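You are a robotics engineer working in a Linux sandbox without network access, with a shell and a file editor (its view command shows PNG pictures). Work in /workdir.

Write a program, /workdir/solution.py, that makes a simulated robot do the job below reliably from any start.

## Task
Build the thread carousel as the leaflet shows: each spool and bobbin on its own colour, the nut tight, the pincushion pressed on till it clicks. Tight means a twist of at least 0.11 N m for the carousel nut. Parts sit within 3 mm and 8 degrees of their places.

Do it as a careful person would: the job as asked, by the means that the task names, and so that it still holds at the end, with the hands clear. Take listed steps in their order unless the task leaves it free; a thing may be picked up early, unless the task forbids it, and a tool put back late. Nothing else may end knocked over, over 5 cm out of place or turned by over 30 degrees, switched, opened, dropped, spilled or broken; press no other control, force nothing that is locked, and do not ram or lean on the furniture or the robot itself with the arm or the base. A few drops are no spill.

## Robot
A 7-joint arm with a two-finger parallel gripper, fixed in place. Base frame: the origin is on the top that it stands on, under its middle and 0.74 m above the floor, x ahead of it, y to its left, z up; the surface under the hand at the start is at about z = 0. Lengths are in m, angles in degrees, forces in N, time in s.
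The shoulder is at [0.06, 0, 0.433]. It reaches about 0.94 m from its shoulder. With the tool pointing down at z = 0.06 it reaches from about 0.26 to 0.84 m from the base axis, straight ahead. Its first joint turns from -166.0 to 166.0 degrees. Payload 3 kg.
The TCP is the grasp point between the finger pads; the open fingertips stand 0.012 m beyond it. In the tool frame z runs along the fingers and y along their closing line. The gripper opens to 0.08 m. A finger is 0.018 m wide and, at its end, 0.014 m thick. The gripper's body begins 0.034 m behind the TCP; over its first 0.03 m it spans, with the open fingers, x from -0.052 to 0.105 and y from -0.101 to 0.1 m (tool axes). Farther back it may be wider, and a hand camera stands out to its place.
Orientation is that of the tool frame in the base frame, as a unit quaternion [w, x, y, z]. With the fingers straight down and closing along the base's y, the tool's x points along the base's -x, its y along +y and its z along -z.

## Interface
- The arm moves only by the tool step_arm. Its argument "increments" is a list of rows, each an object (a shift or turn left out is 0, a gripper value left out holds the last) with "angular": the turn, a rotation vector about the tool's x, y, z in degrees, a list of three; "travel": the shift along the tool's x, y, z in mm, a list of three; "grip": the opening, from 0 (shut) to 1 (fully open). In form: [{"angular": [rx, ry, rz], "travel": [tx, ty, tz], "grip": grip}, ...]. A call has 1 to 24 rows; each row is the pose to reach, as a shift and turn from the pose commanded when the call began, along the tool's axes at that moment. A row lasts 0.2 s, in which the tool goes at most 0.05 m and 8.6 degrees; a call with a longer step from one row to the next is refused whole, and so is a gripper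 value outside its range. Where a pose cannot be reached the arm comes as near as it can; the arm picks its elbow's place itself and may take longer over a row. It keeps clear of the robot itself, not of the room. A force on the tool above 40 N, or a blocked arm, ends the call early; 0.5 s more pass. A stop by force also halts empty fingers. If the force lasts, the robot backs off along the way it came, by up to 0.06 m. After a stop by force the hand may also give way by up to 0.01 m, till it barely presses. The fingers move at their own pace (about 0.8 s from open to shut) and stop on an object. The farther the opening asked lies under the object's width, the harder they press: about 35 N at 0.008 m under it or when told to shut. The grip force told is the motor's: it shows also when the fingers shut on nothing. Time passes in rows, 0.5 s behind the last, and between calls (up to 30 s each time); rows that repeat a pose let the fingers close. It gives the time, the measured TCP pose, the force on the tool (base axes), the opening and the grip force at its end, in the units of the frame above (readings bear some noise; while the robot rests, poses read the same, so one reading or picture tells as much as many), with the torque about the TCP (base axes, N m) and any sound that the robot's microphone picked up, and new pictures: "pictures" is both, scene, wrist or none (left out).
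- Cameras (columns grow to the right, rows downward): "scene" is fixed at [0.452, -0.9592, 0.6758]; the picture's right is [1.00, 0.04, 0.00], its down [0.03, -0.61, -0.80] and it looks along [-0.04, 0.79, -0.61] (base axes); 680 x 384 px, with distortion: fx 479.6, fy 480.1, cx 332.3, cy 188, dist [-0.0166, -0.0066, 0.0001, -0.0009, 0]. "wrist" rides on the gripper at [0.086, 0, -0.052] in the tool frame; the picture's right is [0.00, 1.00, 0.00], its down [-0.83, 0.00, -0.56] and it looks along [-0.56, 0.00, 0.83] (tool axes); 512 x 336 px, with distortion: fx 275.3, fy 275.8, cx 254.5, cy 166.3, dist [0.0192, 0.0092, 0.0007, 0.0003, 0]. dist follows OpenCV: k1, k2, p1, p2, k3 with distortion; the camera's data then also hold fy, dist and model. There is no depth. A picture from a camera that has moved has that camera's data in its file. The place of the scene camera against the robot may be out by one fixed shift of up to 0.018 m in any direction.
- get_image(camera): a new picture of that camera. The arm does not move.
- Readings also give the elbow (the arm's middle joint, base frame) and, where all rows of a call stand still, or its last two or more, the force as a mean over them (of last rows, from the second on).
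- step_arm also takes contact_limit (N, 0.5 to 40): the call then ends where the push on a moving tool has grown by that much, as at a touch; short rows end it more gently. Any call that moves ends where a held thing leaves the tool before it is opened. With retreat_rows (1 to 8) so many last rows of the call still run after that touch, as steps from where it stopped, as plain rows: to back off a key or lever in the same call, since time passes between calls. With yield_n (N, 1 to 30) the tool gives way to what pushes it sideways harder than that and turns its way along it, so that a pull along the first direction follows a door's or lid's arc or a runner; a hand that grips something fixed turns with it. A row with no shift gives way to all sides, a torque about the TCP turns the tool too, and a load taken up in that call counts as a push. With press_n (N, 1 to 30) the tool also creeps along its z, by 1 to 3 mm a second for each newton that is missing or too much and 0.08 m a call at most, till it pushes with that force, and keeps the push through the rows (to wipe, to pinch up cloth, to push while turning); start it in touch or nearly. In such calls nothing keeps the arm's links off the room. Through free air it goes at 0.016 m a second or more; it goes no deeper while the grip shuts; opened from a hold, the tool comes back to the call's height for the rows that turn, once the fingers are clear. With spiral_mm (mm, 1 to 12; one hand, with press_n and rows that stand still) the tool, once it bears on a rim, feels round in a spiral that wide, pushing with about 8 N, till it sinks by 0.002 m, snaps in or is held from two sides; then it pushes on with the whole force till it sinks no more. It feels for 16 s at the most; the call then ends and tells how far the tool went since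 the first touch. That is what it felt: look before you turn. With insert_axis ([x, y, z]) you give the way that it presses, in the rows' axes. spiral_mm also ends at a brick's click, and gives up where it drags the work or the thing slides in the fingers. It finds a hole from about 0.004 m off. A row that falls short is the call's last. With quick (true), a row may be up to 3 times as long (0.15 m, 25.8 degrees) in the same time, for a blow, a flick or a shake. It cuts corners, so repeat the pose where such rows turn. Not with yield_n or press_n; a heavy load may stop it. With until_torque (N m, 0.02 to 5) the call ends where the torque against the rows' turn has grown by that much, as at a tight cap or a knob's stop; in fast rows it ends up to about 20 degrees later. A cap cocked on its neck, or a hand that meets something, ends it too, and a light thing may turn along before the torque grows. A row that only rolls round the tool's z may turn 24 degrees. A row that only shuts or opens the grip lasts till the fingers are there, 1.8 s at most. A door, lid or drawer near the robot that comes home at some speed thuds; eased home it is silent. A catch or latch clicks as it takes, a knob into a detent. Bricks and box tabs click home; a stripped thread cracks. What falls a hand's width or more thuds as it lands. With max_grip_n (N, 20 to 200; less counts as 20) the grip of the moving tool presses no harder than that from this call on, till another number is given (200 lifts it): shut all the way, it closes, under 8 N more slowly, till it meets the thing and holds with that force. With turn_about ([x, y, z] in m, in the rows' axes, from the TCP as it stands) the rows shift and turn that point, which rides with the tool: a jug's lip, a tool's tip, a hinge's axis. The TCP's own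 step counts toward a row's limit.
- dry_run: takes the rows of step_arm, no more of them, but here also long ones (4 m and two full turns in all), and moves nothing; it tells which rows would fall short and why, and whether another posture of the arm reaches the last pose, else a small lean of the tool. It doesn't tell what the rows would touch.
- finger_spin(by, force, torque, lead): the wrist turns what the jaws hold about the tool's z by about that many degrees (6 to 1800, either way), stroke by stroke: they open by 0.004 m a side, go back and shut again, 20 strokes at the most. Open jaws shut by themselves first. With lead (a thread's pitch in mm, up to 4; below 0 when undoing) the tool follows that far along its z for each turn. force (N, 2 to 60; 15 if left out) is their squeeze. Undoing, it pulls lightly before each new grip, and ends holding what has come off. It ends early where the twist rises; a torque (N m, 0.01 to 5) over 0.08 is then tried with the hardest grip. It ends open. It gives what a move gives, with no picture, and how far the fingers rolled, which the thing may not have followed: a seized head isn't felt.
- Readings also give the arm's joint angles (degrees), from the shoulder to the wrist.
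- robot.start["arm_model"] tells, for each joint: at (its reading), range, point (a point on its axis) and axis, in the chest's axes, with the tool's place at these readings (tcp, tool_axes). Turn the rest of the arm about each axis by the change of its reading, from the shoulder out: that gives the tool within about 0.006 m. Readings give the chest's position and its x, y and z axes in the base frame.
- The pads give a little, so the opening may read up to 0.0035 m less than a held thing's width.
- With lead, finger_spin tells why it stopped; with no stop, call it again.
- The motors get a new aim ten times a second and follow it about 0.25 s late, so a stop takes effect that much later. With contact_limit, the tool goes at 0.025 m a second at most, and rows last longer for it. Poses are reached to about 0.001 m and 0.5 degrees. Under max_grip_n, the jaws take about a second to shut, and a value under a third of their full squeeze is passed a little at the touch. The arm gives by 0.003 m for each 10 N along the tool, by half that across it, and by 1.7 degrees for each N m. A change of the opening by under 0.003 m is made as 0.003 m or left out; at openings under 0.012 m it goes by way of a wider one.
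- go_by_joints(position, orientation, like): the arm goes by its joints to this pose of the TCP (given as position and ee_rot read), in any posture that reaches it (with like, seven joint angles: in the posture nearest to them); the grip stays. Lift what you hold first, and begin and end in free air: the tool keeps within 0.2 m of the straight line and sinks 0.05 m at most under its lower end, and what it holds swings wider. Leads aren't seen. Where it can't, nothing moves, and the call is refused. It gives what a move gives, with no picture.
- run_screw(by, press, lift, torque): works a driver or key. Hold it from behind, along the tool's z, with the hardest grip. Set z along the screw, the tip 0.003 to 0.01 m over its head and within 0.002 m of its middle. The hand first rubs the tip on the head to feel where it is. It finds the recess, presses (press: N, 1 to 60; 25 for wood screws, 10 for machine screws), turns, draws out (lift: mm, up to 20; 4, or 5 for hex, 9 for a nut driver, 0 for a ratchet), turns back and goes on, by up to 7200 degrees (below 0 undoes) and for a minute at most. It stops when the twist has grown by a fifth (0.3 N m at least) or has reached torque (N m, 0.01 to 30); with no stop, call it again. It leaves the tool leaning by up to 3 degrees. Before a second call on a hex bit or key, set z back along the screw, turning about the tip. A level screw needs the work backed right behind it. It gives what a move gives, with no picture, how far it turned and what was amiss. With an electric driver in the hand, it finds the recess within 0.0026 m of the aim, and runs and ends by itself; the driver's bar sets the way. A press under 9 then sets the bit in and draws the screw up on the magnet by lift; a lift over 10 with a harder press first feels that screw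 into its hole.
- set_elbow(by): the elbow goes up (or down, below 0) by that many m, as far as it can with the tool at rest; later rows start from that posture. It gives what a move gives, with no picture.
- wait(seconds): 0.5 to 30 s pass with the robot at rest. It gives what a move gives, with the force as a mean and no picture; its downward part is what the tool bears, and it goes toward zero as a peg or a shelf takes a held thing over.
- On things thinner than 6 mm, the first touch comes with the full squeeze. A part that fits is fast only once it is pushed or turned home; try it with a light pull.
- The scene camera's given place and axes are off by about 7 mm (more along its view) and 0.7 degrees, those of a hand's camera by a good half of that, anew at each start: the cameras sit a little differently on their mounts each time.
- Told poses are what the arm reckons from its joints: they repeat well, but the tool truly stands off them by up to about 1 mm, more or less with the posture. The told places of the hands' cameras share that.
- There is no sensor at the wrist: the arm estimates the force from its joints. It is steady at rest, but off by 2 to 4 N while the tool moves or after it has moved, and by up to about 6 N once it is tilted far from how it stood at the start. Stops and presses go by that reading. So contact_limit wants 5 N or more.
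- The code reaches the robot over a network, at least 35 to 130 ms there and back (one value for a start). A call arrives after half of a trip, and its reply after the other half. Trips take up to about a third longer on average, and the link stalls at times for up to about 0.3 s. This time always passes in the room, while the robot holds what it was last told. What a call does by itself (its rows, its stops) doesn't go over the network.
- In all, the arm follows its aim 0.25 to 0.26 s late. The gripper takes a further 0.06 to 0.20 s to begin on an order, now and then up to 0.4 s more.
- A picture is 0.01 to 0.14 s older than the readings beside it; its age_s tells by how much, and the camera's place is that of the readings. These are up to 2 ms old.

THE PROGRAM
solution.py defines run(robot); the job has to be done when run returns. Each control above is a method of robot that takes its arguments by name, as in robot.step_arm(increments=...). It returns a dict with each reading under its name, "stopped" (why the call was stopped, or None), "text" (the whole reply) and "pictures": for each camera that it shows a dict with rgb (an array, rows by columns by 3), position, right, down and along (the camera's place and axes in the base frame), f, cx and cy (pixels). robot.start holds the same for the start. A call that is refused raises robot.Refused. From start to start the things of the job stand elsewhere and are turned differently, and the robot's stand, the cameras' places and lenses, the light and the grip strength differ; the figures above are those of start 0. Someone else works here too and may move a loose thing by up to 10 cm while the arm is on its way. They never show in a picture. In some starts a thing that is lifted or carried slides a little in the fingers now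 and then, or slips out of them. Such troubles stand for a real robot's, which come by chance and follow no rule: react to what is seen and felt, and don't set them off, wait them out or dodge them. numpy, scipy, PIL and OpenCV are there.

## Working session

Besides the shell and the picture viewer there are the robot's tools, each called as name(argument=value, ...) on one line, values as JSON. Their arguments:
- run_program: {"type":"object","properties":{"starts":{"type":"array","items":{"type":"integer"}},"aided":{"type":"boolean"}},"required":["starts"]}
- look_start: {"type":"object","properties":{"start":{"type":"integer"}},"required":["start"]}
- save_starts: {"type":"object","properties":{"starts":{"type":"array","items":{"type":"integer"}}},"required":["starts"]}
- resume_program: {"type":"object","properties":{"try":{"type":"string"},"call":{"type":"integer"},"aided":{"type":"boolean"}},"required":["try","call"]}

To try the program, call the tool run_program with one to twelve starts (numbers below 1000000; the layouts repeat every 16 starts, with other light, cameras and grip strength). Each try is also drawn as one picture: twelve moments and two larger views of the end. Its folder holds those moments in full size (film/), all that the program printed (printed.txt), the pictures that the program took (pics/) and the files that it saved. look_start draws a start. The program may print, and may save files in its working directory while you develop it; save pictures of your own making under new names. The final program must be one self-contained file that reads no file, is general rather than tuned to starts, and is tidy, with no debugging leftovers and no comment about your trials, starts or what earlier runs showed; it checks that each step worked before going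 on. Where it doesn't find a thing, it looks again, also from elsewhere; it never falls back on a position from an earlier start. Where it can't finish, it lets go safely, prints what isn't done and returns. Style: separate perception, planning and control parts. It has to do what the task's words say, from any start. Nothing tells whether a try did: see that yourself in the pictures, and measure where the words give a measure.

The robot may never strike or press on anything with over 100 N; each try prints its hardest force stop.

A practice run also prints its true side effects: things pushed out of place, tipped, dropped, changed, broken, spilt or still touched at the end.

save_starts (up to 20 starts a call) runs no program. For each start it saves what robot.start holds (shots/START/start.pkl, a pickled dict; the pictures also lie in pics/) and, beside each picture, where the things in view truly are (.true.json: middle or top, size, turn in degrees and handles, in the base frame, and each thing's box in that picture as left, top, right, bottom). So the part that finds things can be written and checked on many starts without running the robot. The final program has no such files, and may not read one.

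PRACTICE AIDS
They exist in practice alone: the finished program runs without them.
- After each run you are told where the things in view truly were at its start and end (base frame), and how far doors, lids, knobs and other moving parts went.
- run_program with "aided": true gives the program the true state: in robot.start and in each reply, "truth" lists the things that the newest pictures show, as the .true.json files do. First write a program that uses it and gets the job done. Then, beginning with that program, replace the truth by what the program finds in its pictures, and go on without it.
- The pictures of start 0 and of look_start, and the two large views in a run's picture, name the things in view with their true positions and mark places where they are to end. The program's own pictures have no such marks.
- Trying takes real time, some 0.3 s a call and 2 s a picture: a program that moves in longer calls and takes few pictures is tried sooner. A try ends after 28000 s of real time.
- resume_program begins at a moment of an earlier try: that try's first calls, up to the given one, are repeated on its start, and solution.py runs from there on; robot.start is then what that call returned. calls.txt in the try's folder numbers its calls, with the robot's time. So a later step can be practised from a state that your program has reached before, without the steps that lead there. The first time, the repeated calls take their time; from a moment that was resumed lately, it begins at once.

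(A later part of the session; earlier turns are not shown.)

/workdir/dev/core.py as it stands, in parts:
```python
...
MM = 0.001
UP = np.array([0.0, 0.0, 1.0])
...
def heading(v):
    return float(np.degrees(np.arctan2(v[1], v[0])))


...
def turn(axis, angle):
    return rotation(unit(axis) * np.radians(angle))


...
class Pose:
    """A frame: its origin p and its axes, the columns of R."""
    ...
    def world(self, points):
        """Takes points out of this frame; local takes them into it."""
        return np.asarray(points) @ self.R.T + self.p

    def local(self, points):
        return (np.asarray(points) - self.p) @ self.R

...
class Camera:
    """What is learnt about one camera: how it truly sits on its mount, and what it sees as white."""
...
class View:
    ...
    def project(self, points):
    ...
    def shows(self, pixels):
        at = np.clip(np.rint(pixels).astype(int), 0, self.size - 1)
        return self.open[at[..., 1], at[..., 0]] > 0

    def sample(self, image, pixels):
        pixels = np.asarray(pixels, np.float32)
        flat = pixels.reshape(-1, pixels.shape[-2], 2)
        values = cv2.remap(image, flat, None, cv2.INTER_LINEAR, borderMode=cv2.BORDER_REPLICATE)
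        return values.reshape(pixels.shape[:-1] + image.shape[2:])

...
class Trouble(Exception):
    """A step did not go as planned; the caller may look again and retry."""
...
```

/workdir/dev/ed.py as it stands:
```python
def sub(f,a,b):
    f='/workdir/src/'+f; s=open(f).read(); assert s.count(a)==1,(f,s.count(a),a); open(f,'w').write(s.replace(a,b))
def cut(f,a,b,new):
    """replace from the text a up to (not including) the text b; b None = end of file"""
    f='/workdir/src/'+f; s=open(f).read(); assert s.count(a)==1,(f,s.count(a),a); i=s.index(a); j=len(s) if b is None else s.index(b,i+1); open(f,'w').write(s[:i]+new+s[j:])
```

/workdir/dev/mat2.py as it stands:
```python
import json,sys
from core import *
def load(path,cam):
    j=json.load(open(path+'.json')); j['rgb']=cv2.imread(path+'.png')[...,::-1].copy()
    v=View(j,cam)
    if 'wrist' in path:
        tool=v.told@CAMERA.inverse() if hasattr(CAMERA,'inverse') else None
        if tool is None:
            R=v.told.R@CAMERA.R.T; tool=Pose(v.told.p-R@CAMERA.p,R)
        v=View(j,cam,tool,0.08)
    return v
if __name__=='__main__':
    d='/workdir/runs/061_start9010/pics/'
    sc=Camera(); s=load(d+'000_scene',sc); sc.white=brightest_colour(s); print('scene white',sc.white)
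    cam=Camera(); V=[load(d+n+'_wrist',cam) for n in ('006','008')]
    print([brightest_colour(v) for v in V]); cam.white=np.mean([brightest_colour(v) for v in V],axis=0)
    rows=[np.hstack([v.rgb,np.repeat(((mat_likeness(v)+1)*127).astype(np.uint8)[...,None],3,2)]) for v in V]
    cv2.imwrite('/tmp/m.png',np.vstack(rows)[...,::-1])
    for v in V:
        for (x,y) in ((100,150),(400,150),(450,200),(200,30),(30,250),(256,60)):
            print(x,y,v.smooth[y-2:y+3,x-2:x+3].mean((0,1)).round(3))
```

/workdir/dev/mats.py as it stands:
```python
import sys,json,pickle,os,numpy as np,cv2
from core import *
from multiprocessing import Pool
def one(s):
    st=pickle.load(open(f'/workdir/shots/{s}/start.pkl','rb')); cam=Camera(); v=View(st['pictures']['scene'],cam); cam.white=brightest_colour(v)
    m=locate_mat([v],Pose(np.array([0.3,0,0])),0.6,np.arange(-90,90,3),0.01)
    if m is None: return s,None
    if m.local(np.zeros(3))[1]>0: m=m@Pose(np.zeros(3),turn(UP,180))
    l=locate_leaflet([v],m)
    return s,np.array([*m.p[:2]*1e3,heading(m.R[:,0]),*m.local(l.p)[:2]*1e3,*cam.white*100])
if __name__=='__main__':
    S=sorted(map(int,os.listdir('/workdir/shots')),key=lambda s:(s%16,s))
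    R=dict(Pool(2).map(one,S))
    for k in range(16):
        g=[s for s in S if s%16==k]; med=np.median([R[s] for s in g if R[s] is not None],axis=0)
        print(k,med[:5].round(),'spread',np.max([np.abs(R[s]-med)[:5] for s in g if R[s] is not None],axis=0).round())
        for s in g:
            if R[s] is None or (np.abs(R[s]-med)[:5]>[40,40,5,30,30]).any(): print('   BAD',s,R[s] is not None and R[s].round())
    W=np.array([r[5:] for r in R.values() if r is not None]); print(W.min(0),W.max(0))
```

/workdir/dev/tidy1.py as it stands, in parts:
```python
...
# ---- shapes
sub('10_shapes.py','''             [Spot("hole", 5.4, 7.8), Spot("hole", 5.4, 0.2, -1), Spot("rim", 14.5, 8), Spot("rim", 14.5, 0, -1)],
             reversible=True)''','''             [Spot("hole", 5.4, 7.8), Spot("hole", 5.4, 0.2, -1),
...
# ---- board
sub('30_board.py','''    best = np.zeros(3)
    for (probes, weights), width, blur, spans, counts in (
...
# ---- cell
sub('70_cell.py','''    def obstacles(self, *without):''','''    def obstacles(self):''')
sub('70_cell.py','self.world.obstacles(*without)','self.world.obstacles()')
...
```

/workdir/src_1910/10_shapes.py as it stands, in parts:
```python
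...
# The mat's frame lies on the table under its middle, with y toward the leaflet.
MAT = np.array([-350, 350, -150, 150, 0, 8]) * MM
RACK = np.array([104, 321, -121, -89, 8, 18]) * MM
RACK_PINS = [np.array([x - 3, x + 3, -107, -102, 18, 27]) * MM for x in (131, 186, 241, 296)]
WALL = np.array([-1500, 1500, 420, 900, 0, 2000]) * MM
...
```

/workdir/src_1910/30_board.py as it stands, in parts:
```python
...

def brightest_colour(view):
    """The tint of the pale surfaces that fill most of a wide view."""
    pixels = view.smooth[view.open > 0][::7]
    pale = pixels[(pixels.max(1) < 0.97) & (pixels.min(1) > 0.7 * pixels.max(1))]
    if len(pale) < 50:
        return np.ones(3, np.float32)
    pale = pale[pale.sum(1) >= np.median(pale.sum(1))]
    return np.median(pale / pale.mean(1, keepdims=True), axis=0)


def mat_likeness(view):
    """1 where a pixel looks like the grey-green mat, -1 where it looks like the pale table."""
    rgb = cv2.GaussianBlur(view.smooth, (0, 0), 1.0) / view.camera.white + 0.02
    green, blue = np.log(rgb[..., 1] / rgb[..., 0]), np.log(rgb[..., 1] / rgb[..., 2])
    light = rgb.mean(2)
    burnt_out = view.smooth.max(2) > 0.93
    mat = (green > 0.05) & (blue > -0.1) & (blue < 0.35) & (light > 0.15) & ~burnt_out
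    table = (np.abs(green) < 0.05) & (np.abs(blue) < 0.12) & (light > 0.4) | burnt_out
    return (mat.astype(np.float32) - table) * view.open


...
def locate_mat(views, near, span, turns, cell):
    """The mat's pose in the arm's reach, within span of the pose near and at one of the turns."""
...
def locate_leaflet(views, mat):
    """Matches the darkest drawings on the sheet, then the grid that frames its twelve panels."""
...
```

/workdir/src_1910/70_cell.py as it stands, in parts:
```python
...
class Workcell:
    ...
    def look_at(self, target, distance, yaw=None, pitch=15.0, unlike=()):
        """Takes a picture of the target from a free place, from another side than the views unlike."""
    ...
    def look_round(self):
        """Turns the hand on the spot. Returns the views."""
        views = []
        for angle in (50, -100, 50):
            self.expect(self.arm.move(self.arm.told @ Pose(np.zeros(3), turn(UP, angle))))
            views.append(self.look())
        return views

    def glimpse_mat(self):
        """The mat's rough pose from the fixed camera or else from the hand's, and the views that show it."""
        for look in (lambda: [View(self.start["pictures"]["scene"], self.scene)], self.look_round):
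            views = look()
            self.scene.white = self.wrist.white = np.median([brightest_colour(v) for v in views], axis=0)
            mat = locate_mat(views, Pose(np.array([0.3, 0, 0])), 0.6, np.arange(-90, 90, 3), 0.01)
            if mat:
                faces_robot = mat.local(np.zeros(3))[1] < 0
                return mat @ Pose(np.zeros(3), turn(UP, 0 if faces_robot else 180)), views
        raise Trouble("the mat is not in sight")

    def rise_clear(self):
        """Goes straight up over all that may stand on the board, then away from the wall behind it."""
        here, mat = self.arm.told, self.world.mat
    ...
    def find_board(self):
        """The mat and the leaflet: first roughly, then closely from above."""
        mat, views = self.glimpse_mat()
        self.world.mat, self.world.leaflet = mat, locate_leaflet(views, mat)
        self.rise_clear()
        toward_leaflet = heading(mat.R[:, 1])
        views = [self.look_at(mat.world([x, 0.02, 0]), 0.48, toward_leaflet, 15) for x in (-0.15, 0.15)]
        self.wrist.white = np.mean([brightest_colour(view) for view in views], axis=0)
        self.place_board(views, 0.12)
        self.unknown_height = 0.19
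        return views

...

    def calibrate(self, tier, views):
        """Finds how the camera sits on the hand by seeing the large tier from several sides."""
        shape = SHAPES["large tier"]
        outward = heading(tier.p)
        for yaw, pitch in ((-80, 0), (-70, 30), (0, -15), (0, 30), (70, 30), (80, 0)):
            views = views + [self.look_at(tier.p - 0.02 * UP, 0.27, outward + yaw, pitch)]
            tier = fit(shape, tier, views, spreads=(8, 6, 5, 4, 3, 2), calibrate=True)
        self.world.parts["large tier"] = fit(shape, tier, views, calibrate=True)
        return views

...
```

```bash
cd /workdir && sed -n 160,180p src/10_shapes.py && cat dev/ed.py && cd dev && cat > /tmp/e1.py <<'E'
from ed import *
sub('10_shapes.py','MAT = np.array([-350, 350, -150, 150, 0, 8]) * MM\n','MAT = np.array([-350, 350, -150, 150, 0, 8]) * MM\nMAT_TINT = np.array([0.959, 1.063, 0.981], np.float32)\n')
cut('30_board.py','def brightest_colour(view):','def mat_likeness(view):','''def greys(pixels):
    """The pixels that are nearly grey and not burnt out."""
    return pixels[(pixels.max(1) < 0.97) & (pixels.min(1) > 0.7 * pixels.max(1))]


def tint(pixels):
    return np.median(pixels / pixels.mean(1, keepdims=True), axis=0)


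def white_by_table(views):
    """What the camera sees as white, roughly: the tint of the palest surfaces that are not greenish."""
    pale = greys(np.vstack([view.smooth[view.open > 0][::7] for view in views]))
    pale = pale[pale[:, 1] < 1.03 * pale.mean(1)]
    return tint(pale[pale.sum(1) >= np.median(pale.sum(1))]) if len(pale) > 50 else np.ones(3, np.float32)


def white_by_mat(views, mat):
    """What the camera sees as white, told by the mat, which unlike the table is never burnt out."""
    x, y = np.meshgrid(np.arange(-0.3, 0.3, 0.005), np.arange(-0.1, 0.1, 0.005))
    grid = mat.world(np.dstack([x, y, np.full_like(x, MAT[5])]))
    shown = [view.sample(view.smooth, view.project(grid))[view.shows(view.project(grid))] for view in views]
    pixels = greys(np.vstack(shown))
    return tint(pixels) / MAT_TINT if len(pixels) > 50 else white_by_table(views)


''')
sub('70_cell.py','np.median([brightest_colour(v) for v in views], axis=0)','white_by_table(views)')
cut('70_cell.py','        toward_leaflet = heading(mat.R[:, 1])','    def calibrate(self','''        views = []
        for side in (0, 60, -60):
            yaw = heading(mat.R[:, 1]) + side
            views += [self.look_at(mat.world([x, 0.02, 0]), 0.48, yaw, 15) for x in (-0.15, 0.15)]
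            self.wrist.white = white_by_mat(views, mat)
            if self.place_board(views, 0.12):
                self.unknown_height = 0.19
                return views
        raise Trouble("the hand's camera does not see the mat")

    def place_board(self, views, span):
        """Measures the mat and the leaflet near where they are thought. Returns whether the mat is there."""
        mat = locate_mat(views, self.world.mat, span, np.arange(-4, 4.1, 1), 0.005)
        mat = mat and locate_mat(views, mat, 0.01, np.arange(-0.9, 1, 0.3), 0.002)
        if mat:
            self.world.mat, self.world.leaflet = mat, locate_leaflet(views, mat)
        return mat is not None

''')
E
PYTHONPATH=. python3 /tmp/e1.py && cd .. && ./build.sh && diff -r src_1910 src; awk 'length>110' src/*.py
```

```text
         "dish": 130 * MM, "nut": 142.8 * MM, "pincushion": 143.2 * MM + KNOB_TOP}
# The faces of the carousel that a fallen part may lie on, above each one's own underside.
DECKS = {"foot": 12 * MM, "large tier": 8 * MM, "small tier": 8 * MM, "dish": 6 * MM}

# The work board and what stands round it, as boxes (x0, x1, y0, y1, z0, z1) in mm.
# The mat's frame lies on the table under its middle, with y toward the leaflet.
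MAT = np.array([-350, 350, -150, 150, 0, 8]) * MM
RACK = np.array([104, 321, -121, -89, 8, 18]) * MM
RACK_PINS = [np.array([x - 3, x + 3, -107, -102, 18, 27]) * MM for x in (131, 186, 241, 296)]
WALL = np.array([-1500, 1500, 420, 900, 0, 2000]) * MM
# The leaflet's frame: x along its lower edge, y up the sheet, z out of its face.
LEAFLET = np.array([-210, 210, 0, 303, -6, 0]) * MM
# Its darkest drawings, as discs (x, y, radius) in mm.
DRAWINGS = [(-151, 52, 8), (-51, 50, 12), (50, 79, 8), (50, 35, 23), (150, 47, 35), (-110, 88, 6),
            (-13, 88, 6), (-171, 112, 10), (-133, 112, 10), (-51, 132, 21), (50, 123, 18),
            (-151, 207, 15), (-51, 205, 20), (50, 220, 22), (150, 220, 24)]
LEAFLET_LEAN = 61.5
LEAFLET_PLACE = np.array([-15, 203, 2]) * MM

# The robot: its plate and trunk in the base frame, the hand in the tool frame.
ROBOT_BODY = np.array([[-200, 146, -132, 216, 67, 101], [-110, 145, -95, 95, 100, 520],
def sub(f,a,b):
    f='/workdir/src/'+f; s=open(f).read(); assert s.count(a)==1,(f,s.count(a),a); open(f,'w').write(s.replace(a,b))
def cut(f,a,b,new):
    """replace from the text a up to (not including) the text b; b None = end of file"""
    f='/workdir/src/'+f; s=open(f).read(); assert s.count(a)==1,(f,s.count(a),a); i=s.index(a); j=len(s) if b is None else s.index(b,i+1); open(f,'w').write(s[:i]+new+s[j:])
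diff -r src_1910/10_shapes.py src/10_shapes.py
166a167
> MAT_TINT = np.array([0.959, 1.063, 0.981], np.float32)
diff -r src_1910/30_board.py src/30_board.py
6,13c6,28
< def brightest_colour(view):
<     """The tint of the pale surfaces that fill most of a wide view."""
<     pixels = view.smooth[view.open > 0][::7]
<     pale = pixels[(pixels.max(1) < 0.97) & (pixels.min(1) > 0.7 * pixels.max(1))]
<     if len(pale) < 50:
<         return np.ones(3, np.float32)
<     pale = pale[pale.sum(1) >= np.median(pale.sum(1))]
<     return np.median(pale / pale.mean(1, keepdims=True), axis=0)
---
> def greys(pixels):
>     """The pixels that are nearly grey and not burnt out."""
>     return pixels[(pixels.max(1) < 0.97) & (pixels.min(1) > 0.7 * pixels.max(1))]
> 
> 
> def tint(pixels):
>     return np.median(pixels / pixels.mean(1, keepdims=True), axis=0)
> 
> 
> def white_by_table(views):
>     """What the camera sees as white, roughly: the tint of the palest surfaces that are not greenish."""
>     pale = greys(np.vstack([view.smooth[view.open > 0][::7] for view in views]))
>     pale = pale[pale[:, 1] < 1.03 * pale.mean(1)]
>     return tint(pale[pale.sum(1) >= np.median(pale.sum(1))]) if len(pale) > 50 else np.ones(3, np.float32)
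> 
> 
> def white_by_mat(views, mat):
>     """What the camera sees as white, told by the mat, which unlike the table is never burnt out."""
>     x, y = np.meshgrid(np.arange(-0.3, 0.3, 0.005), np.arange(-0.1, 0.1, 0.005))
>     grid = mat.world(np.dstack([x, y, np.full_like(x, MAT[5])]))
>     shown = [view.sample(view.smooth, view.project(grid))[view.shows(view.project(grid))] for view in views]
>     pixels = greys(np.vstack(shown))
>     return tint(pixels) / MAT_TINT if len(pixels) > 50 else white_by_table(views)
diff -r src_1910/70_cell.py src/70_cell.py
142c142
<             self.scene.white = self.wrist.white = np.median([brightest_colour(v) for v in views], axis=0)
---
>             self.scene.white = self.wrist.white = white_by_table(views)
162,167c162,170
<         toward_leaflet = heading(mat.R[:, 1])
<         views = [self.look_at(mat.world([x, 0.02, 0]), 0.48, toward_leaflet, 15) for x in (-0.15, 0.15)]
<         self.wrist.white = np.mean([brightest_colour(view) for view in views], axis=0)
<         self.place_board(views, 0.12)
<         self.unknown_height = 0.19
<         return views
---
>         views = []
>         for side in (0, 60, -60):
>             yaw = heading(mat.R[:, 1]) + side
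>             views += [self.look_at(mat.world([x, 0.02, 0]), 0.48, yaw, 15) for x in (-0.15, 0.15)]
>             self.wrist.white = white_by_mat(views, mat)
>             if self.place_board(views, 0.12):
>                 self.unknown_height = 0.19
>                 return views
>         raise Trouble("the hand's camera does not see the mat")
169a173
>         """Measures the mat and the leaflet near where they are thought. Returns whether the mat is there."""
172,175c176,178
<         if mat is None:
<             raise Trouble("the hand's camera does not see the mat")
<         self.world.mat = mat
<         self.world.leaflet = locate_leaflet(views, mat)
---
>         if mat:
>             self.world.mat, self.world.leaflet = mat, locate_leaflet(views, mat)
>         return mat is not None
```

```bash
cd /workdir/dev && sed -i 's/brightest_colour(v)$/white_by_table([v])/; s/cam.white=brightest_colour(v)/cam.white=white_by_table([v])/' mats.py && grep -n white mats.py && cat > mat4.py <<'E'
from mat2 import *
d='/workdir/runs/061_start9010/pics/'
sc=Camera(); s=load(d+'000_scene',sc); sc.white=white_by_table([s])
m=locate_mat([s],Pose(np.array([0.3,0,0])),0.6,np.arange(-90,90,3),0.01)
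if m.local(np.zeros(3))[1]>0: m=m@Pose(np.zeros(3),turn(UP,180))
cam=Camera(); V=[load(d+n+'_wrist',cam) for n in ('006','008')]
print('table',white_by_table(V),'mat',white_by_mat(V,m),'burnt',np.mean([(v.smooth.max(2)>0.97).mean() for v in V]))
cam.white=white_by_mat(V,m)
m2=locate_mat(V,m,0.12,np.arange(-4,4.1,1),0.005); print(m.p,m2.p,heading(m2.R[:,0]))
rows=[np.hstack([v.rgb,np.repeat(((mat_likeness(v)+1)*127).astype(np.uint8)[...,None],3,2)]) for v in V]
cv2.imwrite('/tmp/m.png',np.vstack(rows)[...,::-1])
E
python3 mat4.py; time python3 mats.py
```

```text
5:    st=pickle.load(open(f'/workdir/shots/{s}/start.pkl','rb')); cam=Camera(); v=View(st['pictures']['scene'],cam); cam.white=white_by_table([v])
10:    return s,np.array([*m.p[:2]*1e3,heading(m.R[:,0]),*m.local(l.p)[:2]*1e3,*cam.white*100])
table [1.0557945  0.98716635 0.95661163] mat [1.0537142  0.98264277 0.9641922 ] burnt 0.35463750930059523
[ 0.46970563 -0.16970563  0.        ] [ 0.48384776 -0.16970563  0.        ] -44.999999999954994
0 [ 484. -166.  -45.  -37.  206.] spread [14. 39.  0. 11.  9.]
1 [550. 184.   3.  42. 182.] spread [31. 36.  3.  9.  6.]
2 [ 477. -163.  -45.  -21.  203.] spread [21. 21.  0. 13.  5.]
3 [ 484. -240.  -45.  -70.  212.] spread [28. 28.  0. 12.  8.]
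4 [ 441. -276.  -45.    0.  217.] spread [21. 28.  3.  6. 21.]
5 [520. 225.   0.  62. 203.] spread [20. 25.  0.  7. 10.]
6 [ 455.  280.    0. -100.  188.] spread [25. 60.  0.  9. 22.]
   BAD 3046 [480. 220.   0. -90. 166. 106.  99.  95.]
7 [460. 270.   0.   1. 209.] spread [30. 20.  0. 10.  8.]
8 [525. 260.   0. -47. 206.] spread [35. 40.  0.  8. 10.]
9 [484. 120.   3. -18. 210.] spread [22. 39.  3. 30. 13.]
   BAD 3017 [500. 140.   0. -48. 210. 108.  99.  93.]
10 [460. 270.   0. -15. 187.] spread [40. 30.  0.  9.  7.]
   BAD 10 [500. 260.   0. -21. 187. 107. 100.  93.]
11 [280. 340. -90.  21. 204.] spread [40. 60.  3. 97.  9.]
   BAD 11 [290. 400. -90.  33. 198. 108.  98.  93.]
   BAD 1035 [280. 340. -90. -76. 210. 107. 100.  93.]
12 [470. 270.   0.  -8. 205.] spread [30. 30.  0. 15.  9.]
13 [500. 220.   0.   9. 193.] spread [20. 20.  0.  6.  8.]
14 [480. 290.   0. -55. 194.] spread [50. 10.  0. 47.  8.]
   BAD 1022 [ 530.  300.    0. -102.  194.  111.   99.   90.]
15 [450. 280.   0. -82. 214.] spread [20. 20.  0.  6. 14.]
[96.08560944 97.72980499 86.64974976] [115.62447357 101.85411072 102.37070465]
real	0m47.946s
user	1m23.390s
sys	0m6.670s
```

save_starts(starts=[9010,10000,10001,10002,10003,10004,10005,10006,10007,10008,10009,10010,10011,10012,10013,10014,10015,10016,10017,10018])

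```text
shots/9010: start.pkl, pics/000_scene.true.json, pics/000_wrist.true.json
shots/10000: start.pkl, pics/000_scene.true.json, pics/000_wrist.true.json
shots/10001: start.pkl, pics/000_scene.true.json, pics/000_wrist.true.json
shots/10002: start.pkl, pics/000_scene.true.json, pics/000_wrist.true.json
shots/10003: start.pkl, pics/000_scene.true.json, pics/000_wrist.true.json
shots/10004: start.pkl, pics/000_scene.true.json, pics/000_wrist.true.json
shots/10005: start.pkl, pics/000_scene.true.json, pics/000_wrist.true.json
shots/10006: start.pkl, pics/000_scene.true.json, pics/000_wrist.true.json
shots/10007: start.pkl, pics/000_scene.true.json, pics/000_wrist.true.json
shots/10008: start.pkl, pics/000_scene.true.json, pics/000_wrist.true.json
shots/10009: start.pkl, pics/000_scene.true.json, pics/000_wrist.true.json
shots/10010: start.pkl, pics/000_scene.true.json, pics/000_wrist.true.json
shots/10011: start.pkl, pics/000_scene.true.json, pics/000_wrist.true.json
shots/10012: start.pkl, pics/000_scene.true.json, pics/000_wrist.true.json
shots/10013: start.pkl, pics/000_scene.true.json, pics/000_wrist.true.json
shots/10014: start.pkl, pics/000_scene.true.json, pics/000_wrist.true.json
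shots/10015: start.pkl, pics/000_scene.true.json, pics/000_wrist.true.json
shots/10016: start.pkl, pics/000_scene.true.json, pics/000_wrist.true.json
shots/10017: start.pkl, pics/000_scene.true.json, pics/000_wrist.true.json
shots/10018: start.pkl, pics/000_scene.true.json, pics/000_wrist.true.json
```

```bash
cd /workdir/dev && cat > expo.py <<'E'
import pickle,os,numpy as np
R=[]
for s in sorted(map(int,os.listdir('/workdir/shots'))):
    p=pickle.load(open(f'/workdir/shots/{s}/start.pkl','rb'))['pictures']; w=np.asarray(p['wrist']['rgb'])/255; c=np.asarray(p['scene']['rgb'])/255
    R.append((s,(w[:230].min(2)>0.97).mean(),np.median(w[:230]),(c.min(2)>0.97).mean(),np.median(c)))
R=np.array(R); print(len(R))
np.set_printoptions(precision=2,suppress=True)
print('wrist burnt'); print(R[np.argsort(-R[:,1])[:16]])
print('wrist dark'); print(R[np.argsort(R[:,2])[:6]])
print('scene burnt'); print(R[np.argsort(-R[:,3])[:6]])
print(R[R[:,0]==9010])
E
python3 expo.py
```

```text
197
wrist burnt
[[   15.       0.32     0.85     0.       0.73]
 [    5.       0.29     0.76     0.       0.69]
 [ 3002.       0.1      0.7      0.       0.6 ]
 [ 3050.       0.09     0.69     0.       0.73]
 [ 1030.       0.08     0.64     0.       0.65]
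 [ 9010.       0.08     0.74     0.       0.65]
 [   14.       0.07     0.81     0.       0.71]
 [ 3007.       0.06     0.57     0.       0.72]
 [ 1002.       0.05     0.57     0.04     0.78]
 [ 1008.       0.04     0.87     0.       0.71]
 [10002.       0.04     0.61     0.01     0.75]
 [ 3042.       0.04     0.76     0.       0.71]
 [ 2004.       0.04     0.73     0.       0.64]
 [    7.       0.03     0.61     0.       0.7 ]
 [ 3032.       0.03     0.62     0.       0.75]
 [ 1073.       0.03     0.6      0.       0.71]]
wrist dark
[[   6.      0.      0.39    0.09    0.7 ]
 [3044.      0.      0.41    0.      0.69]
 [1083.      0.      0.42    0.      0.65]
 [1071.      0.      0.43    0.08    0.87]
 [1051.      0.      0.44    0.03    0.8 ]
 [1063.      0.      0.44    0.      0.64]]
scene burnt
[[10008.       0.       0.54     0.24     0.96]
 [ 1092.       0.       0.8      0.2      0.93]
 [ 6008.       0.       0.54     0.17     0.87]
 [ 1039.       0.       0.58     0.12     0.82]
 [    6.       0.       0.39     0.09     0.7 ]
 [ 1071.       0.       0.43     0.08     0.87]]
[[9010.      0.08    0.74    0.      0.65]]
```

View /tmp/m.png

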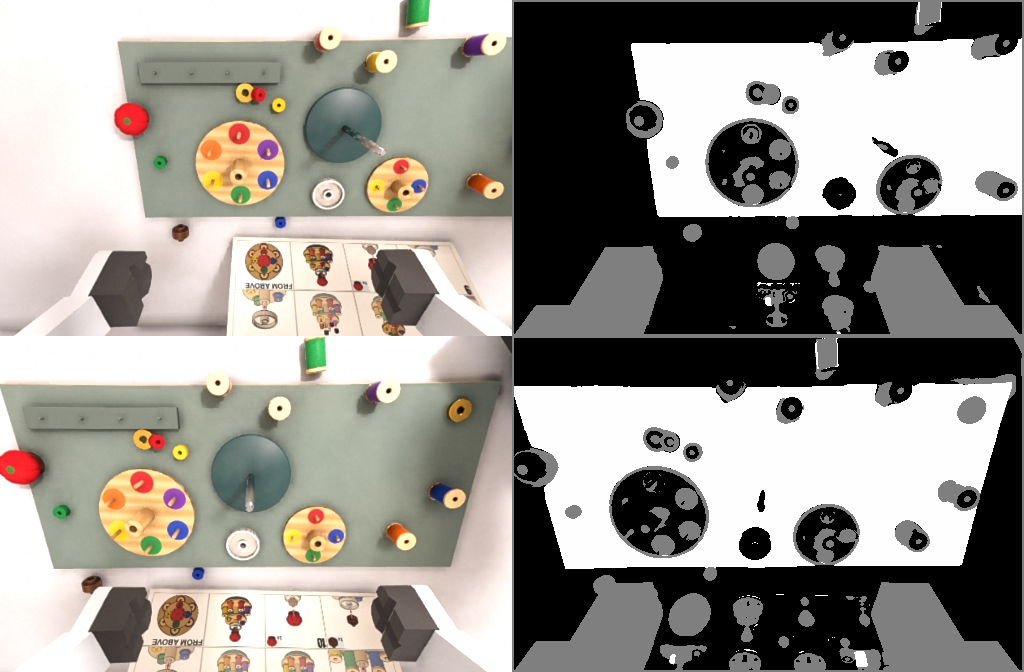

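```bash
cd /workdir && cat dev/stub.py && cp dev/stub.py solution.py && cp -r src src_2005
```

```text
import sys; sys.path.insert(0,'/workdir/dev')
from hook import run
```

run_program(starts=[9010,15,5,3002,3050,1030,14,3007,10008,10002])

```text
start 9010: the program ran to its end; ended at 1476 s after 646 calls; force stops 0; side effects: none; picture: runs/063_start9010/film.png
truly, at the start (base frame, m): carousel foot middle [0.469, -0.182, 0.085], turned -45.0 degrees; bearing ring middle [0.542, -0.333, 0.012], turned 90.0 degrees; bearing ring middle [0.193, -0.036, 0.012], turned 144.0 degrees; large tier middle [0.635, -0.256, 0.039], turned -45.0 degrees; cotton spool middle [0.289, -0.236, 0.014], turned -37.0 degrees; cotton spool middle [0.407, -0.302, 0.029], turned 30.0 degrees; cotton spool middle [0.26, -0.139, 0.029], turned 113.0 degrees; cotton spool middle [0.372, -0.223, 0.029], turned 56.0 degrees; cotton spool middle [0.28, 0.048, 0.029], turned 54.0 degrees; cotton spool middle [0.369, 0.057, 0.029], turned 53.0 degrees; small tier middle [0.469, -0.033, 0.026], turned -45.0 degrees; machine bobbin middle [0.666, -0.122, 0.006], turned -31.0 degrees; machine bobbin middle [0.53, -0.317, 0.019], turned -153.0 degrees; machine bobbin middle [0.727, -0.356, 0.014], turned -140.0 degrees; machine bobbin middle [0.518, -0.282, 0.014], turned 132.0 degrees; button dish middle [0.564, -0.107, 0.014], turned -45.0 degrees
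truly, at the end (base frame, m): large tier middle [0.469, -0.182, 0.063], turned -47.0 degrees; cotton spool middle [0.509, -0.144, 0.061], turned -87.0 degrees; cotton spool middle [0.428, -0.219, 0.061], turned -117.0 degrees; cotton spool middle [0.416, -0.165, 0.061], turned -74.0 degrees; cotton spool middle [0.521, -0.198, 0.061], turned -150.0 degrees; cotton spool middle [0.456, -0.128, 0.061], turned 147.0 degrees; cotton spool middle [0.481, -0.235, 0.061], turned 7.0 degrees; small tier middle [0.468, -0.182, 0.12], turned -50.0 degrees; machine bobbin middle [0.445, -0.154, 0.116], turned -92.0 degrees; machine bobbin middle [0.441, -0.205, 0.116], turned 160.0 degrees; machine bobbin middle [0.496, -0.159, 0.116], turned 3.0 degrees; machine bobbin middle [0.491, -0.21, 0.116], turned -149.0 degrees; button dish middle [0.468, -0.182, 0.144], turned -141.0 degrees; round pincushion middle [0.469, -0.182, 0.191], turned 39.0 degrees; carousel project board middle [0.483, -0.168, 0.013], turned -45.0 degrees; leaflet middle [0.679, 0.057, 0.133], turned -47.0 degrees

start 15: the program ran to its end; ended at 129 s after 54 calls; force stops 0; side effects: none; picture: runs/063_start15/film.png
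truly, at the start (base frame, m): carousel foot middle [0.452, 0.156, 0.085], turned 88.0 degrees; bearing ring middle [0.309, 0.2, 0.012], turned -99.0 degrees; bearing ring middle [0.553, 0.199, 0.012], turned 126.0 degrees; large tier middle [0.63, 0.318, 0.039], turned 0.0 degrees; cotton spool middle [0.267, 0.086, 0.014], turned -1.0 degrees; cotton spool middle [0.202, 0.104, 0.024], turned 92.0 degrees; cotton spool middle [0.253, 0.182, 0.029], turned 55.0 degrees; cotton spool middle [0.25, 0.248, 0.029], turned -60.0 degrees; cotton spool middle [0.217, 0.409, 0.029], turned 118.0 degrees; cotton spool middle [0.133, 0.353, 0.029], turned -73.0 degrees; small tier middle [0.355, 0.358, 0.026], turned 0.0 degrees; machine bobbin middle [0.516, 0.324, 0.014], turned 48.0 degrees; machine bobbin middle [0.804, 0.283, 0.014], turned -145.0 degrees; machine bobbin middle [0.686, 0.196, 0.014], turned -120.0 degrees; machine bobbin middle [0.743, 0.297, 0.014], turned 31.0 degrees; button dish middle [0.475, 0.373, 0.014], turned 0.0 degrees
truly, at the end (base frame, m): carousel foot middle [0.452, 0.156, 0.085], turned 88.0 degrees; bearing ring middle [0.309, 0.2, 0.012], turned -99.0 degrees; bearing ring middle [0.553, 0.199, 0.012], turned 126.0 degrees; large tier middle [0.63, 0.318, 0.039], turned 0.0 degrees; cotton spool middle [0.267, 0.086, 0.014], turned -1.0 degrees; cotton spool middle [0.202, 0.104, 0.024], turned 92.0 degrees; cotton spool middle [0.253, 0.182, 0.029], turned 55.0 degrees; cotton spool middle [0.25, 0.248, 0.029], turned -60.0 degrees; cotton spool middle [0.217, 0.409, 0.029], turned 118.0 degrees; cotton spool middle [0.133, 0.353, 0.029], turned -73.0 degrees; small tier middle [0.355, 0.358, 0.026], turned 0.0 degrees;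 machine bobbin middle [0.516, 0.324, 0.014], turned 48.0 degrees; machine bobbin middle [0.804, 0.283, 0.014], turned -145.0 degrees; machine bobbin middle [0.686, 0.196, 0.014], turned -120.0 degrees; machine bobbin middle [0.743, 0.297, 0.014], turned 31.0 degrees; button dish middle [0.475, 0.373, 0.014], turned 0.0 degrees

start 5: the program ran to its end; ended at 1215 s after 544 calls; force stops 0; side effects: none; picture: runs/063_start5/film.png
truly, at the start (base frame, m): carousel foot middle [0.51, 0.203, 0.085], turned 0.0 degrees; bearing ring middle [0.222, 0.075, 0.012], turned -105.0 degrees; bearing ring middle [0.558, 0.083, 0.012], turned -170.0 degrees; large tier middle [0.68, 0.268, 0.039], turned 0.0 degrees; cotton spool middle [0.327, 0.201, 0.029], turned -2.0 degrees; cotton spool middle [0.23, 0.194, 0.029], turned -123.0 degrees; cotton spool middle [0.493, 0.05, 0.014], turned 0.0 degrees; cotton spool middle [0.364, 0.039, 0.014], turned 7.0 degrees; cotton spool middle [0.289, 0.295, 0.029], turned 70.0 degrees; cotton spool middle [0.216, 0.27, 0.029], turned 63.0 degrees; small tier middle [0.405, 0.308, 0.026], turned 0.0 degrees; machine bobbin middle [0.404, 0.081, 0.014], turned -67.0 degrees; machine bobbin middle [0.881, 0.116, 0.006], turned -46.0 degrees; machine bobbin middle [0.769, 0.094, 0.019], turned -77.0 degrees; machine bobbin middle [0.651, 0.092, 0.018], turned 124.0 degrees; button dish middle [0.525, 0.323, 0.014], turned 0.0 degrees
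truly, at the end (base frame, m): carousel foot middle [0.51, 0.203, 0.085], turned 0.0 degrees; large tier middle [0.51, 0.203, 0.063], turned 0.0 degrees; cotton spool middle [0.51, 0.258, 0.061], turned 178.0 degrees; cotton spool middle [0.51, 0.148, 0.061], turned 147.0 degrees; cotton spool middle [0.463, 0.175, 0.061], turned -175.0 degrees; cotton spool middle [0.558, 0.23, 0.061], turned -65.0 degrees; cotton spool middle [0.463, 0.231, 0.061], turned 139.0 degrees; cotton spool middle [0.558, 0.176, 0.061], turned 3.0 degrees; small tier middle [0.51, 0.203, 0.12], turned 0.0 degrees; machine bobbin middle [0.474, 0.203, 0.116], turned -131.0 degrees; machine bobbin middle [0.509, 0.167, 0.116], turned 63.0 degrees; machine bobbin middle [0.51, 0.238, 0.116], turned -57.0 degrees; machine bobbin middle [0.545, 0.203, 0.116], turned -160.0 degrees; button dish middle [0.51, 0.203, 0.144], turned -90.0 degrees; carousel nut middle [0.51, 0.203, 0.166], turned -80.0 degrees; round pincushion middle [0.51, 0.203, 0.191], turned -94.0 degrees

start 3002: the program ran to its end; ended at 1389 s after 606 calls; force stops 0; side effects: none; picture: runs/063_start3002/film.png
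truly, at the start (base frame, m): carousel foot middle [0.46, 0.253, 0.085], turned 0.0 degrees; bearing ring middle [0.448, 0.109, 0.008], turned 29.0 degrees; bearing ring middle [0.237, 0.124, 0.012], turned -85.0 degrees; large tier middle [0.63, 0.318, 0.039], turned 0.0 degrees; cotton spool middle [0.394, 0.08, 0.014], turned 178.0 degrees; cotton spool middle [0.324, 0.152, 0.029], turned -14.0 degrees; cotton spool middle [0.268, 0.19, 0.029], turned -87.0 degrees; cotton spool middle [0.17, 0.204, 0.029], turned 6.0 degrees; cotton spool middle [0.247, 0.339, 0.029], turned -14.0 degrees; cotton spool middle [0.173, 0.306, 0.029], turned 16.0 degrees; small tier middle [0.355, 0.358, 0.026], turned 0.0 degrees; machine bobbin middle [0.714, 0.136, 0.014], turned -154.0 degrees; machine bobbin middle [0.672, 0.432, 0.01], turned -23.0 degrees; machine bobbin middle [0.551, 0.192, 0.014], turned 19.0 degrees; machine bobbin middle [0.784, 0.342, 0.014], turned -66.0 degrees; button dish middle [0.475, 0.373, 0.014], turned 0.0 degrees
truly, at the end (base frame, m): carousel foot middle [0.46, 0.253, 0.085], turned -1.0 degrees; large tier middle [0.46, 0.253, 0.063], turned 0.0 degrees; cotton spool middle [0.461, 0.308, 0.061], turned -95.0 degrees; cotton spool middle [0.46, 0.198, 0.061], turned -93.0 degrees; cotton spool middle [0.412, 0.226, 0.061], turned 82.0 degrees; cotton spool middle [0.508, 0.28, 0.061], turned 34.0 degrees; cotton spool middle [0.508, 0.226, 0.061], turned 96.0 degrees; small tier middle [0.46, 0.253, 0.12], turned -2.0 degrees; machine bobbin middle [0.459, 0.217, 0.116], turned -4.0 degrees; machine bobbin middle [0.462, 0.289, 0.116], turned 115.0 degrees; machine bobbin middle [0.496, 0.252, 0.116], turned 118.0 degrees;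 button dish middle [0.46, 0.253, 0.144], turned -90.0 degrees; carousel nut middle [0.46, 0.253, 0.166], turned -49.0 degrees; round pincushion middle [0.46, 0.253, 0.191], turned 158.0 degrees; carousel project board middle [0.46, 0.273, 0.013], turned 0.0 degrees; leaflet middle [0.449, 0.556, 0.133], turned -1.0 degrees

start 3050: the program ran to its end; ended at 1341 s after 585 calls; force stops 0; side effects: none; picture: runs/063_start3050/film.png
truly, at the start (base frame, m): carousel foot middle [0.46, 0.253, 0.085], turned 0.0 degrees; bearing ring middle [0.448, 0.109, 0.008], turned 29.0 degrees; bearing ring middle [0.237, 0.124, 0.012], turned -85.0 degrees; large tier middle [0.63, 0.318, 0.039], turned 0.0 degrees; cotton spool middle [0.394, 0.08, 0.014], turned 178.0 degrees; cotton spool middle [0.324, 0.152, 0.029], turned -14.0 degrees; cotton spool middle [0.268, 0.19, 0.029], turned -87.0 degrees; cotton spool middle [0.17, 0.204, 0.029], turned 6.0 degrees; cotton spool middle [0.247, 0.339, 0.029], turned -14.0 degrees; cotton spool middle [0.173, 0.306, 0.029], turned 16.0 degrees; small tier middle [0.355, 0.358, 0.026], turned 0.0 degrees; machine bobbin middle [0.714, 0.136, 0.014], turned -154.0 degrees; machine bobbin middle [0.672, 0.431, 0.01], turned -23.0 degrees; machine bobbin middle [0.551, 0.192, 0.014], turned 18.0 degrees; machine bobbin middle [0.784, 0.342, 0.014], turned -66.0 degrees; button dish middle [0.475, 0.373, 0.014], turned 0.0 degrees
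truly, at the end (base frame, m): carousel foot middle [0.46, 0.253, 0.085], turned -1.0 degrees; large tier middle [0.46, 0.253, 0.063], turned 0.0 degrees; cotton spool middle [0.46, 0.308, 0.061], turned -95.0 degrees; cotton spool middle [0.46, 0.199, 0.061], turned -94.0 degrees; cotton spool middle [0.413, 0.226, 0.061], turned 102.0 degrees; cotton spool middle [0.508, 0.28, 0.061], turned 35.0 degrees; cotton spool middle [0.413, 0.281, 0.061], turned 7.0 degrees; cotton spool middle [0.508, 0.226, 0.061], turned 96.0 degrees; small tier middle [0.46, 0.253, 0.12], turned 0.0 degrees; machine bobbin middle [0.424, 0.253, 0.116], turned 127.0 degrees; machine bobbin middle [0.459, 0.217, 0.116], turned -14.0 degrees; machine bobbin middle [0.46, 0.289, 0.116], turned 109.0 degrees; machine bobbin middle [0.496, 0.253, 0.116], turned 114.0 degrees; button dish middle [0.46, 0.253, 0.144], turned -90.0 degrees; carousel nut middle [0.46, 0.253, 0.166], turned -174.0 degrees; round pincushion middle [0.46, 0.253, 0.191], turned -165.0 degrees

start 1030: the program ran to its end; ended at 1226 s after 546 calls; force stops 0; side effects: none; picture: runs/063_start1030/film.png
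truly, at the start (base frame, m): carousel foot middle [0.46, 0.253, 0.085], turned 0.0 degrees; bearing ring middle [0.255, 0.115, 0.009], turned 72.0 degrees; bearing ring middle [0.34, 0.218, 0.012], turned 0.0 degrees; large tier middle [0.63, 0.318, 0.039], turned 0.0 degrees; cotton spool middle [0.369, 0.084, 0.014], turned -3.0 degrees; cotton spool middle [0.243, 0.247, 0.029], turned -96.0 degrees; cotton spool middle [0.276, 0.199, 0.029], turned -91.0 degrees; cotton spool middle [0.181, 0.22, 0.029], turned 29.0 degrees; cotton spool middle [0.127, 0.328, 0.029], turned -90.0 degrees; cotton spool middle [0.242, 0.346, 0.029], turned 177.0 degrees; small tier middle [0.355, 0.358, 0.026], turned 0.0 degrees; machine bobbin middle [0.734, 0.208, 0.014], turned 93.0 degrees; machine bobbin middle [0.8, 0.168, 0.014], turned 6.0 degrees; machine bobbin middle [0.482, 0.134, 0.014], turned 23.0 degrees; machine bobbin middle [0.827, 0.308, 0.01], turned 85.0 degrees; button dish middle [0.475, 0.373, 0.014], turned 0.0 degrees
truly, at the end (base frame, m): carousel foot middle [0.46, 0.253, 0.085], turned 0.0 degrees; large tier middle [0.46, 0.253, 0.063], turned 1.0 degrees; cotton spool middle [0.459, 0.308, 0.061], turned 85.0 degrees; cotton spool middle [0.462, 0.198, 0.061], turned 147.0 degrees; cotton spool middle [0.413, 0.224, 0.061], turned 71.0 degrees; cotton spool middle [0.507, 0.281, 0.061], turned 60.0 degrees; cotton spool middle [0.412, 0.279, 0.061], turned -179.0 degrees; cotton spool middle [0.509, 0.226, 0.061], turned 108.0 degrees; small tier middle [0.461, 0.253, 0.12], turned 0.0 degrees; machine bobbin middle [0.425, 0.253, 0.116], turned 23.0 degrees; machine bobbin middle [0.461, 0.217, 0.116], turned 97.0 degrees; machine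 bobbin middle [0.46, 0.289, 0.116], turned 134.0 degrees; machine bobbin middle [0.497, 0.253, 0.116], turned -157.0 degrees; button dish middle [0.46, 0.253, 0.144], turned -88.0 degrees; carousel nut middle [0.46, 0.253, 0.166], turned -88.0 degrees; round pincushion middle [0.46, 0.253, 0.191], turned -63.0 degrees

start 14: the program ran to its end; ended at 1349 s after 603 calls; force stops 0; side effects: none; picture: runs/063_start14/film.png
truly, at the start (base frame, m): carousel foot middle [0.487, 0.262, 0.085], turned 0.0 degrees; bearing ring middle [0.23, 0.147, 0.012], turned -25.0 degrees; bearing ring middle [0.291, 0.239, 0.012], turned -155.0 degrees; large tier middle [0.657, 0.327, 0.039], turned 0.0 degrees; cotton spool middle [0.577, 0.167, 0.029], turned -28.0 degrees; cotton spool middle [0.449, 0.161, 0.029], turned 86.0 degrees; cotton spool middle [0.344, 0.114, 0.021], turned -38.0 degrees; cotton spool middle [0.212, 0.211, 0.029], turned 179.0 degrees; cotton spool middle [0.349, 0.272, 0.029], turned 74.0 degrees; cotton spool middle [0.24, 0.38, 0.029], turned -149.0 degrees; small tier middle [0.382, 0.367, 0.026], turned 0.0 degrees; machine bobbin middle [0.272, 0.118, 0.01], turned 0.0 degrees; machine bobbin middle [0.686, 0.218, 0.014], turned -112.0 degrees; machine bobbin middle [0.764, 0.237, 0.014], turned 144.0 degrees; machine bobbin middle [0.817, 0.192, 0.018], turned 57.0 degrees; button dish middle [0.502, 0.382, 0.014], turned 0.0 degrees
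truly, at the end (base frame, m): carousel foot middle [0.487, 0.262, 0.085], turned 0.0 degrees; large tier middle [0.488, 0.262, 0.063], turned -1.0 degrees; cotton spool middle [0.489, 0.317, 0.061], turned -80.0 degrees; cotton spool middle [0.486, 0.207, 0.061], turned -14.0 degrees; cotton spool middle [0.44, 0.236, 0.061], turned -118.0 degrees; cotton spool middle [0.536, 0.289, 0.061], turned -172.0 degrees; cotton spool middle [0.44, 0.29, 0.061], turned -146.0 degrees; cotton spool middle [0.535, 0.234, 0.061], turned 118.0 degrees; small tier middle [0.487, 0.262, 0.12], turned 1.0 degrees; machine bobbin middle [0.451, 0.261, 0.116], turned 91.0 degrees; machine bobbin middle [0.487, 0.226, 0.116], turned -111.0 degrees; machine bobbin middle [0.486, 0.298, 0.116], turned 6.0 degrees; machine bobbin middle [0.523, 0.262, 0.116], turned -112.0 degrees; button dish middle [0.487, 0.262, 0.144], turned -21.0 degrees; carousel nut middle [0.487, 0.262, 0.166], turned 121.0 degrees; round pincushion middle [0.487, 0.262, 0.191], turned -140.0 degrees

start 3007: the program ran to its end; ended at 1310 s after 585 calls; force stops 0; side effects: none; picture: runs/063_start3007/film.png
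truly, at the start (base frame, m): carousel foot middle [0.452, 0.156, 0.085], turned 88.0 degrees; bearing ring middle [0.309, 0.2, 0.012], turned -100.0 degrees; bearing ring middle [0.553, 0.199, 0.012], turned 126.0 degrees; large tier middle [0.63, 0.318, 0.039], turned 0.0 degrees; cotton spool middle [0.267, 0.086, 0.014], turned -1.0 degrees; cotton spool middle [0.202, 0.104, 0.024], turned 92.0 degrees; cotton spool middle [0.253, 0.182, 0.029], turned 55.0 degrees; cotton spool middle [0.25, 0.248, 0.029], turned -60.0 degrees; cotton spool middle [0.217, 0.409, 0.029], turned 118.0 degrees; cotton spool middle [0.133, 0.353, 0.029], turned -73.0 degrees; small tier middle [0.355, 0.358, 0.026], turned 0.0 degrees; machine bobbin middle [0.516, 0.324, 0.014], turned 48.0 degrees; machine bobbin middle [0.804, 0.283, 0.014], turned -145.0 degrees; machine bobbin middle [0.686, 0.196, 0.014], turned -120.0 degrees; machine bobbin middle [0.743, 0.297, 0.014], turned 31.0 degrees; button dish middle [0.475, 0.373, 0.014], turned 0.0 degrees
truly, at the end (base frame, m): large tier middle [0.442, 0.232, 0.062], turned -3.0 degrees; cotton spool middle [0.445, 0.287, 0.06], turned 6.0 degrees; cotton spool middle [0.439, 0.178, 0.06], turned 101.0 degrees; cotton spool middle [0.393, 0.208, 0.06], turned -148.0 degrees; cotton spool middle [0.491, 0.257, 0.06], turned -52.0 degrees; cotton spool middle [0.396, 0.262, 0.06], turned -104.0 degrees; cotton spool middle [0.488, 0.202, 0.06], turned -115.0 degrees; small tier middle [0.442, 0.232, 0.119], turned -2.0 degrees; machine bobbin middle [0.406, 0.233, 0.115], turned -144.0 degrees; machine bobbin middle [0.441, 0.196, 0.115], turned -77.0 degrees; machine bobbin middle [0.443, 0.268, 0.115], turned -144.0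 degrees; machine bobbin middle [0.479, 0.231, 0.115], turned 88.0 degrees; button dish middle [0.442, 0.233, 0.143], turned -23.0 degrees; carousel nut middle [0.442, 0.233, 0.166], turned -77.0 degrees; round pincushion middle [0.442, 0.233, 0.19], turned 157.0 degrees; carousel project board middle [0.46, 0.273, 0.012], turned 0.0 degrees

start 10008: the program ran to its end; ended at 1383 s after 617 calls; force stops 0; side effects: none; picture: runs/063_start10008/film.png
truly, at the start (base frame, m): carousel foot middle [0.525, 0.252, 0.085], turned -1.0 degrees; bearing ring middle [0.243, 0.185, 0.012], turned 5.0 degrees; bearing ring middle [0.515, 0.132, 0.012], turned 136.0 degrees; large tier middle [0.696, 0.315, 0.039], turned -1.0 degrees; cotton spool middle [0.585, 0.082, 0.014], turned -6.0 degrees; cotton spool middle [0.289, 0.099, 0.014], turned 179.0 degrees; cotton spool middle [0.328, 0.235, 0.029], turned -102.0 degrees; cotton spool middle [0.417, 0.226, 0.029], turned -179.0 degrees; cotton spool middle [0.23, 0.312, 0.029], turned -74.0 degrees; small tier middle [0.422, 0.359, 0.026], turned -1.0 degrees; machine bobbin middle [0.824, 0.196, 0.014], turned 179.0 degrees; machine bobbin middle [0.652, 0.204, 0.014], turned -151.0 degrees; machine bobbin middle [0.885, 0.157, 0.006], turned 16.0 degrees; machine bobbin middle [0.702, 0.11, 0.01], turned -157.0 degrees; button dish middle [0.525, 0.401, 0.014], turned -73.0 degrees; carousel nut middle [0.832, 0.347, 0.023], turned -142.0 degrees
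truly, at the end (base frame, m): large tier middle [0.526, 0.252, 0.063], turned -1.0 degrees; cotton spool middle [0.526, 0.307, 0.061], turned 49.0 degrees; cotton spool middle [0.525, 0.197, 0.061], turned -81.0 degrees; cotton spool middle [0.478, 0.225, 0.061], turned 107.0 degrees; cotton spool middle [0.574, 0.279, 0.061], turned -110.0 degrees; cotton spool middle [0.478, 0.28, 0.061], turned -22.0 degrees; cotton spool middle [0.573, 0.224, 0.061], turned -76.0 degrees; small tier middle [0.525, 0.252, 0.12], turned 0.0 degrees; machine bobbin middle [0.489, 0.252, 0.116], turned 130.0 degrees; machine bobbin middle [0.525, 0.216, 0.116], turned -140.0 degrees; machine bobbin middle [0.525, 0.287, 0.116], turned 16.0 degrees; machine bobbin middle [0.561, 0.251, 0.116], turned -97.0 degrees; button dish middle [0.525, 0.252, 0.144], turned 77.0 degrees; round pincushion middle [0.525, 0.252, 0.191], turned -65.0 degrees; carousel project board middle [0.526, 0.272, 0.013], turned -1.0 degrees; leaflet middle [0.482, 0.571, 0.133], turned -2.0 degrees

start 10002: the program ran to its end; ended at 1519 s after 679 calls; force stops 0; side effects: none; picture: runs/063_start10002/film.png
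truly, at the start (base frame, m): carousel foot middle [0.469, -0.182, 0.085], turned -45.0 degrees; bearing ring middle [0.542, -0.333, 0.012], turned 90.0 degrees; bearing ring middle [0.193, -0.036, 0.012], turned 144.0 degrees; large tier middle [0.635, -0.256, 0.039], turned -45.0 degrees; cotton spool middle [0.289, -0.236, 0.014], turned -37.0 degrees; cotton spool middle [0.407, -0.302, 0.029], turned 30.0 degrees; cotton spool middle [0.26, -0.139, 0.029], turned 113.0 degrees; cotton spool middle [0.372, -0.223, 0.029], turned 56.0 degrees; cotton spool middle [0.28, 0.048, 0.029], turned 54.0 degrees; cotton spool middle [0.369, 0.057, 0.029], turned 53.0 degrees; small tier middle [0.469, -0.033, 0.026], turned -45.0 degrees; machine bobbin middle [0.666, -0.122, 0.006], turned -31.0 degrees; machine bobbin middle [0.53, -0.317, 0.019], turned -153.0 degrees; machine bobbin middle [0.727, -0.356, 0.014], turned -140.0 degrees; machine bobbin middle [0.518, -0.282, 0.014], turned 132.0 degrees; button dish middle [0.564, -0.107, 0.014], turned -45.0 degrees
truly, at the end (base frame, m): carousel foot middle [0.469, -0.182, 0.085], turned -46.0 degrees; large tier middle [0.468, -0.182, 0.063], turned -46.0 degrees; cotton spool middle [0.508, -0.143, 0.061], turned -76.0 degrees; cotton spool middle [0.429, -0.22, 0.061], turned 55.0 degrees; cotton spool middle [0.415, -0.166, 0.061], turned -83.0 degrees; cotton spool middle [0.521, -0.197, 0.061], turned -149.0 degrees; cotton spool middle [0.455, -0.128, 0.061], turned 119.0 degrees; cotton spool middle [0.482, -0.235, 0.061], turned 17.0 degrees; small tier middle [0.468, -0.182, 0.12], turned -47.0 degrees; machine bobbin middle [0.444, -0.155, 0.116], turned -107.0 degrees; machine bobbin middle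 [0.442, -0.206, 0.116], turned 68.0 degrees; machine bobbin middle [0.495, -0.157, 0.116], turned 73.0 degrees; machine bobbin middle [0.493, -0.208, 0.116], turned -155.0 degrees; button dish middle [0.469, -0.182, 0.144], turned -140.0 degrees; carousel nut middle [0.469, -0.182, 0.166], turned -149.0 degrees; round pincushion middle [0.469, -0.182, 0.191], turned -80.0 degrees
```

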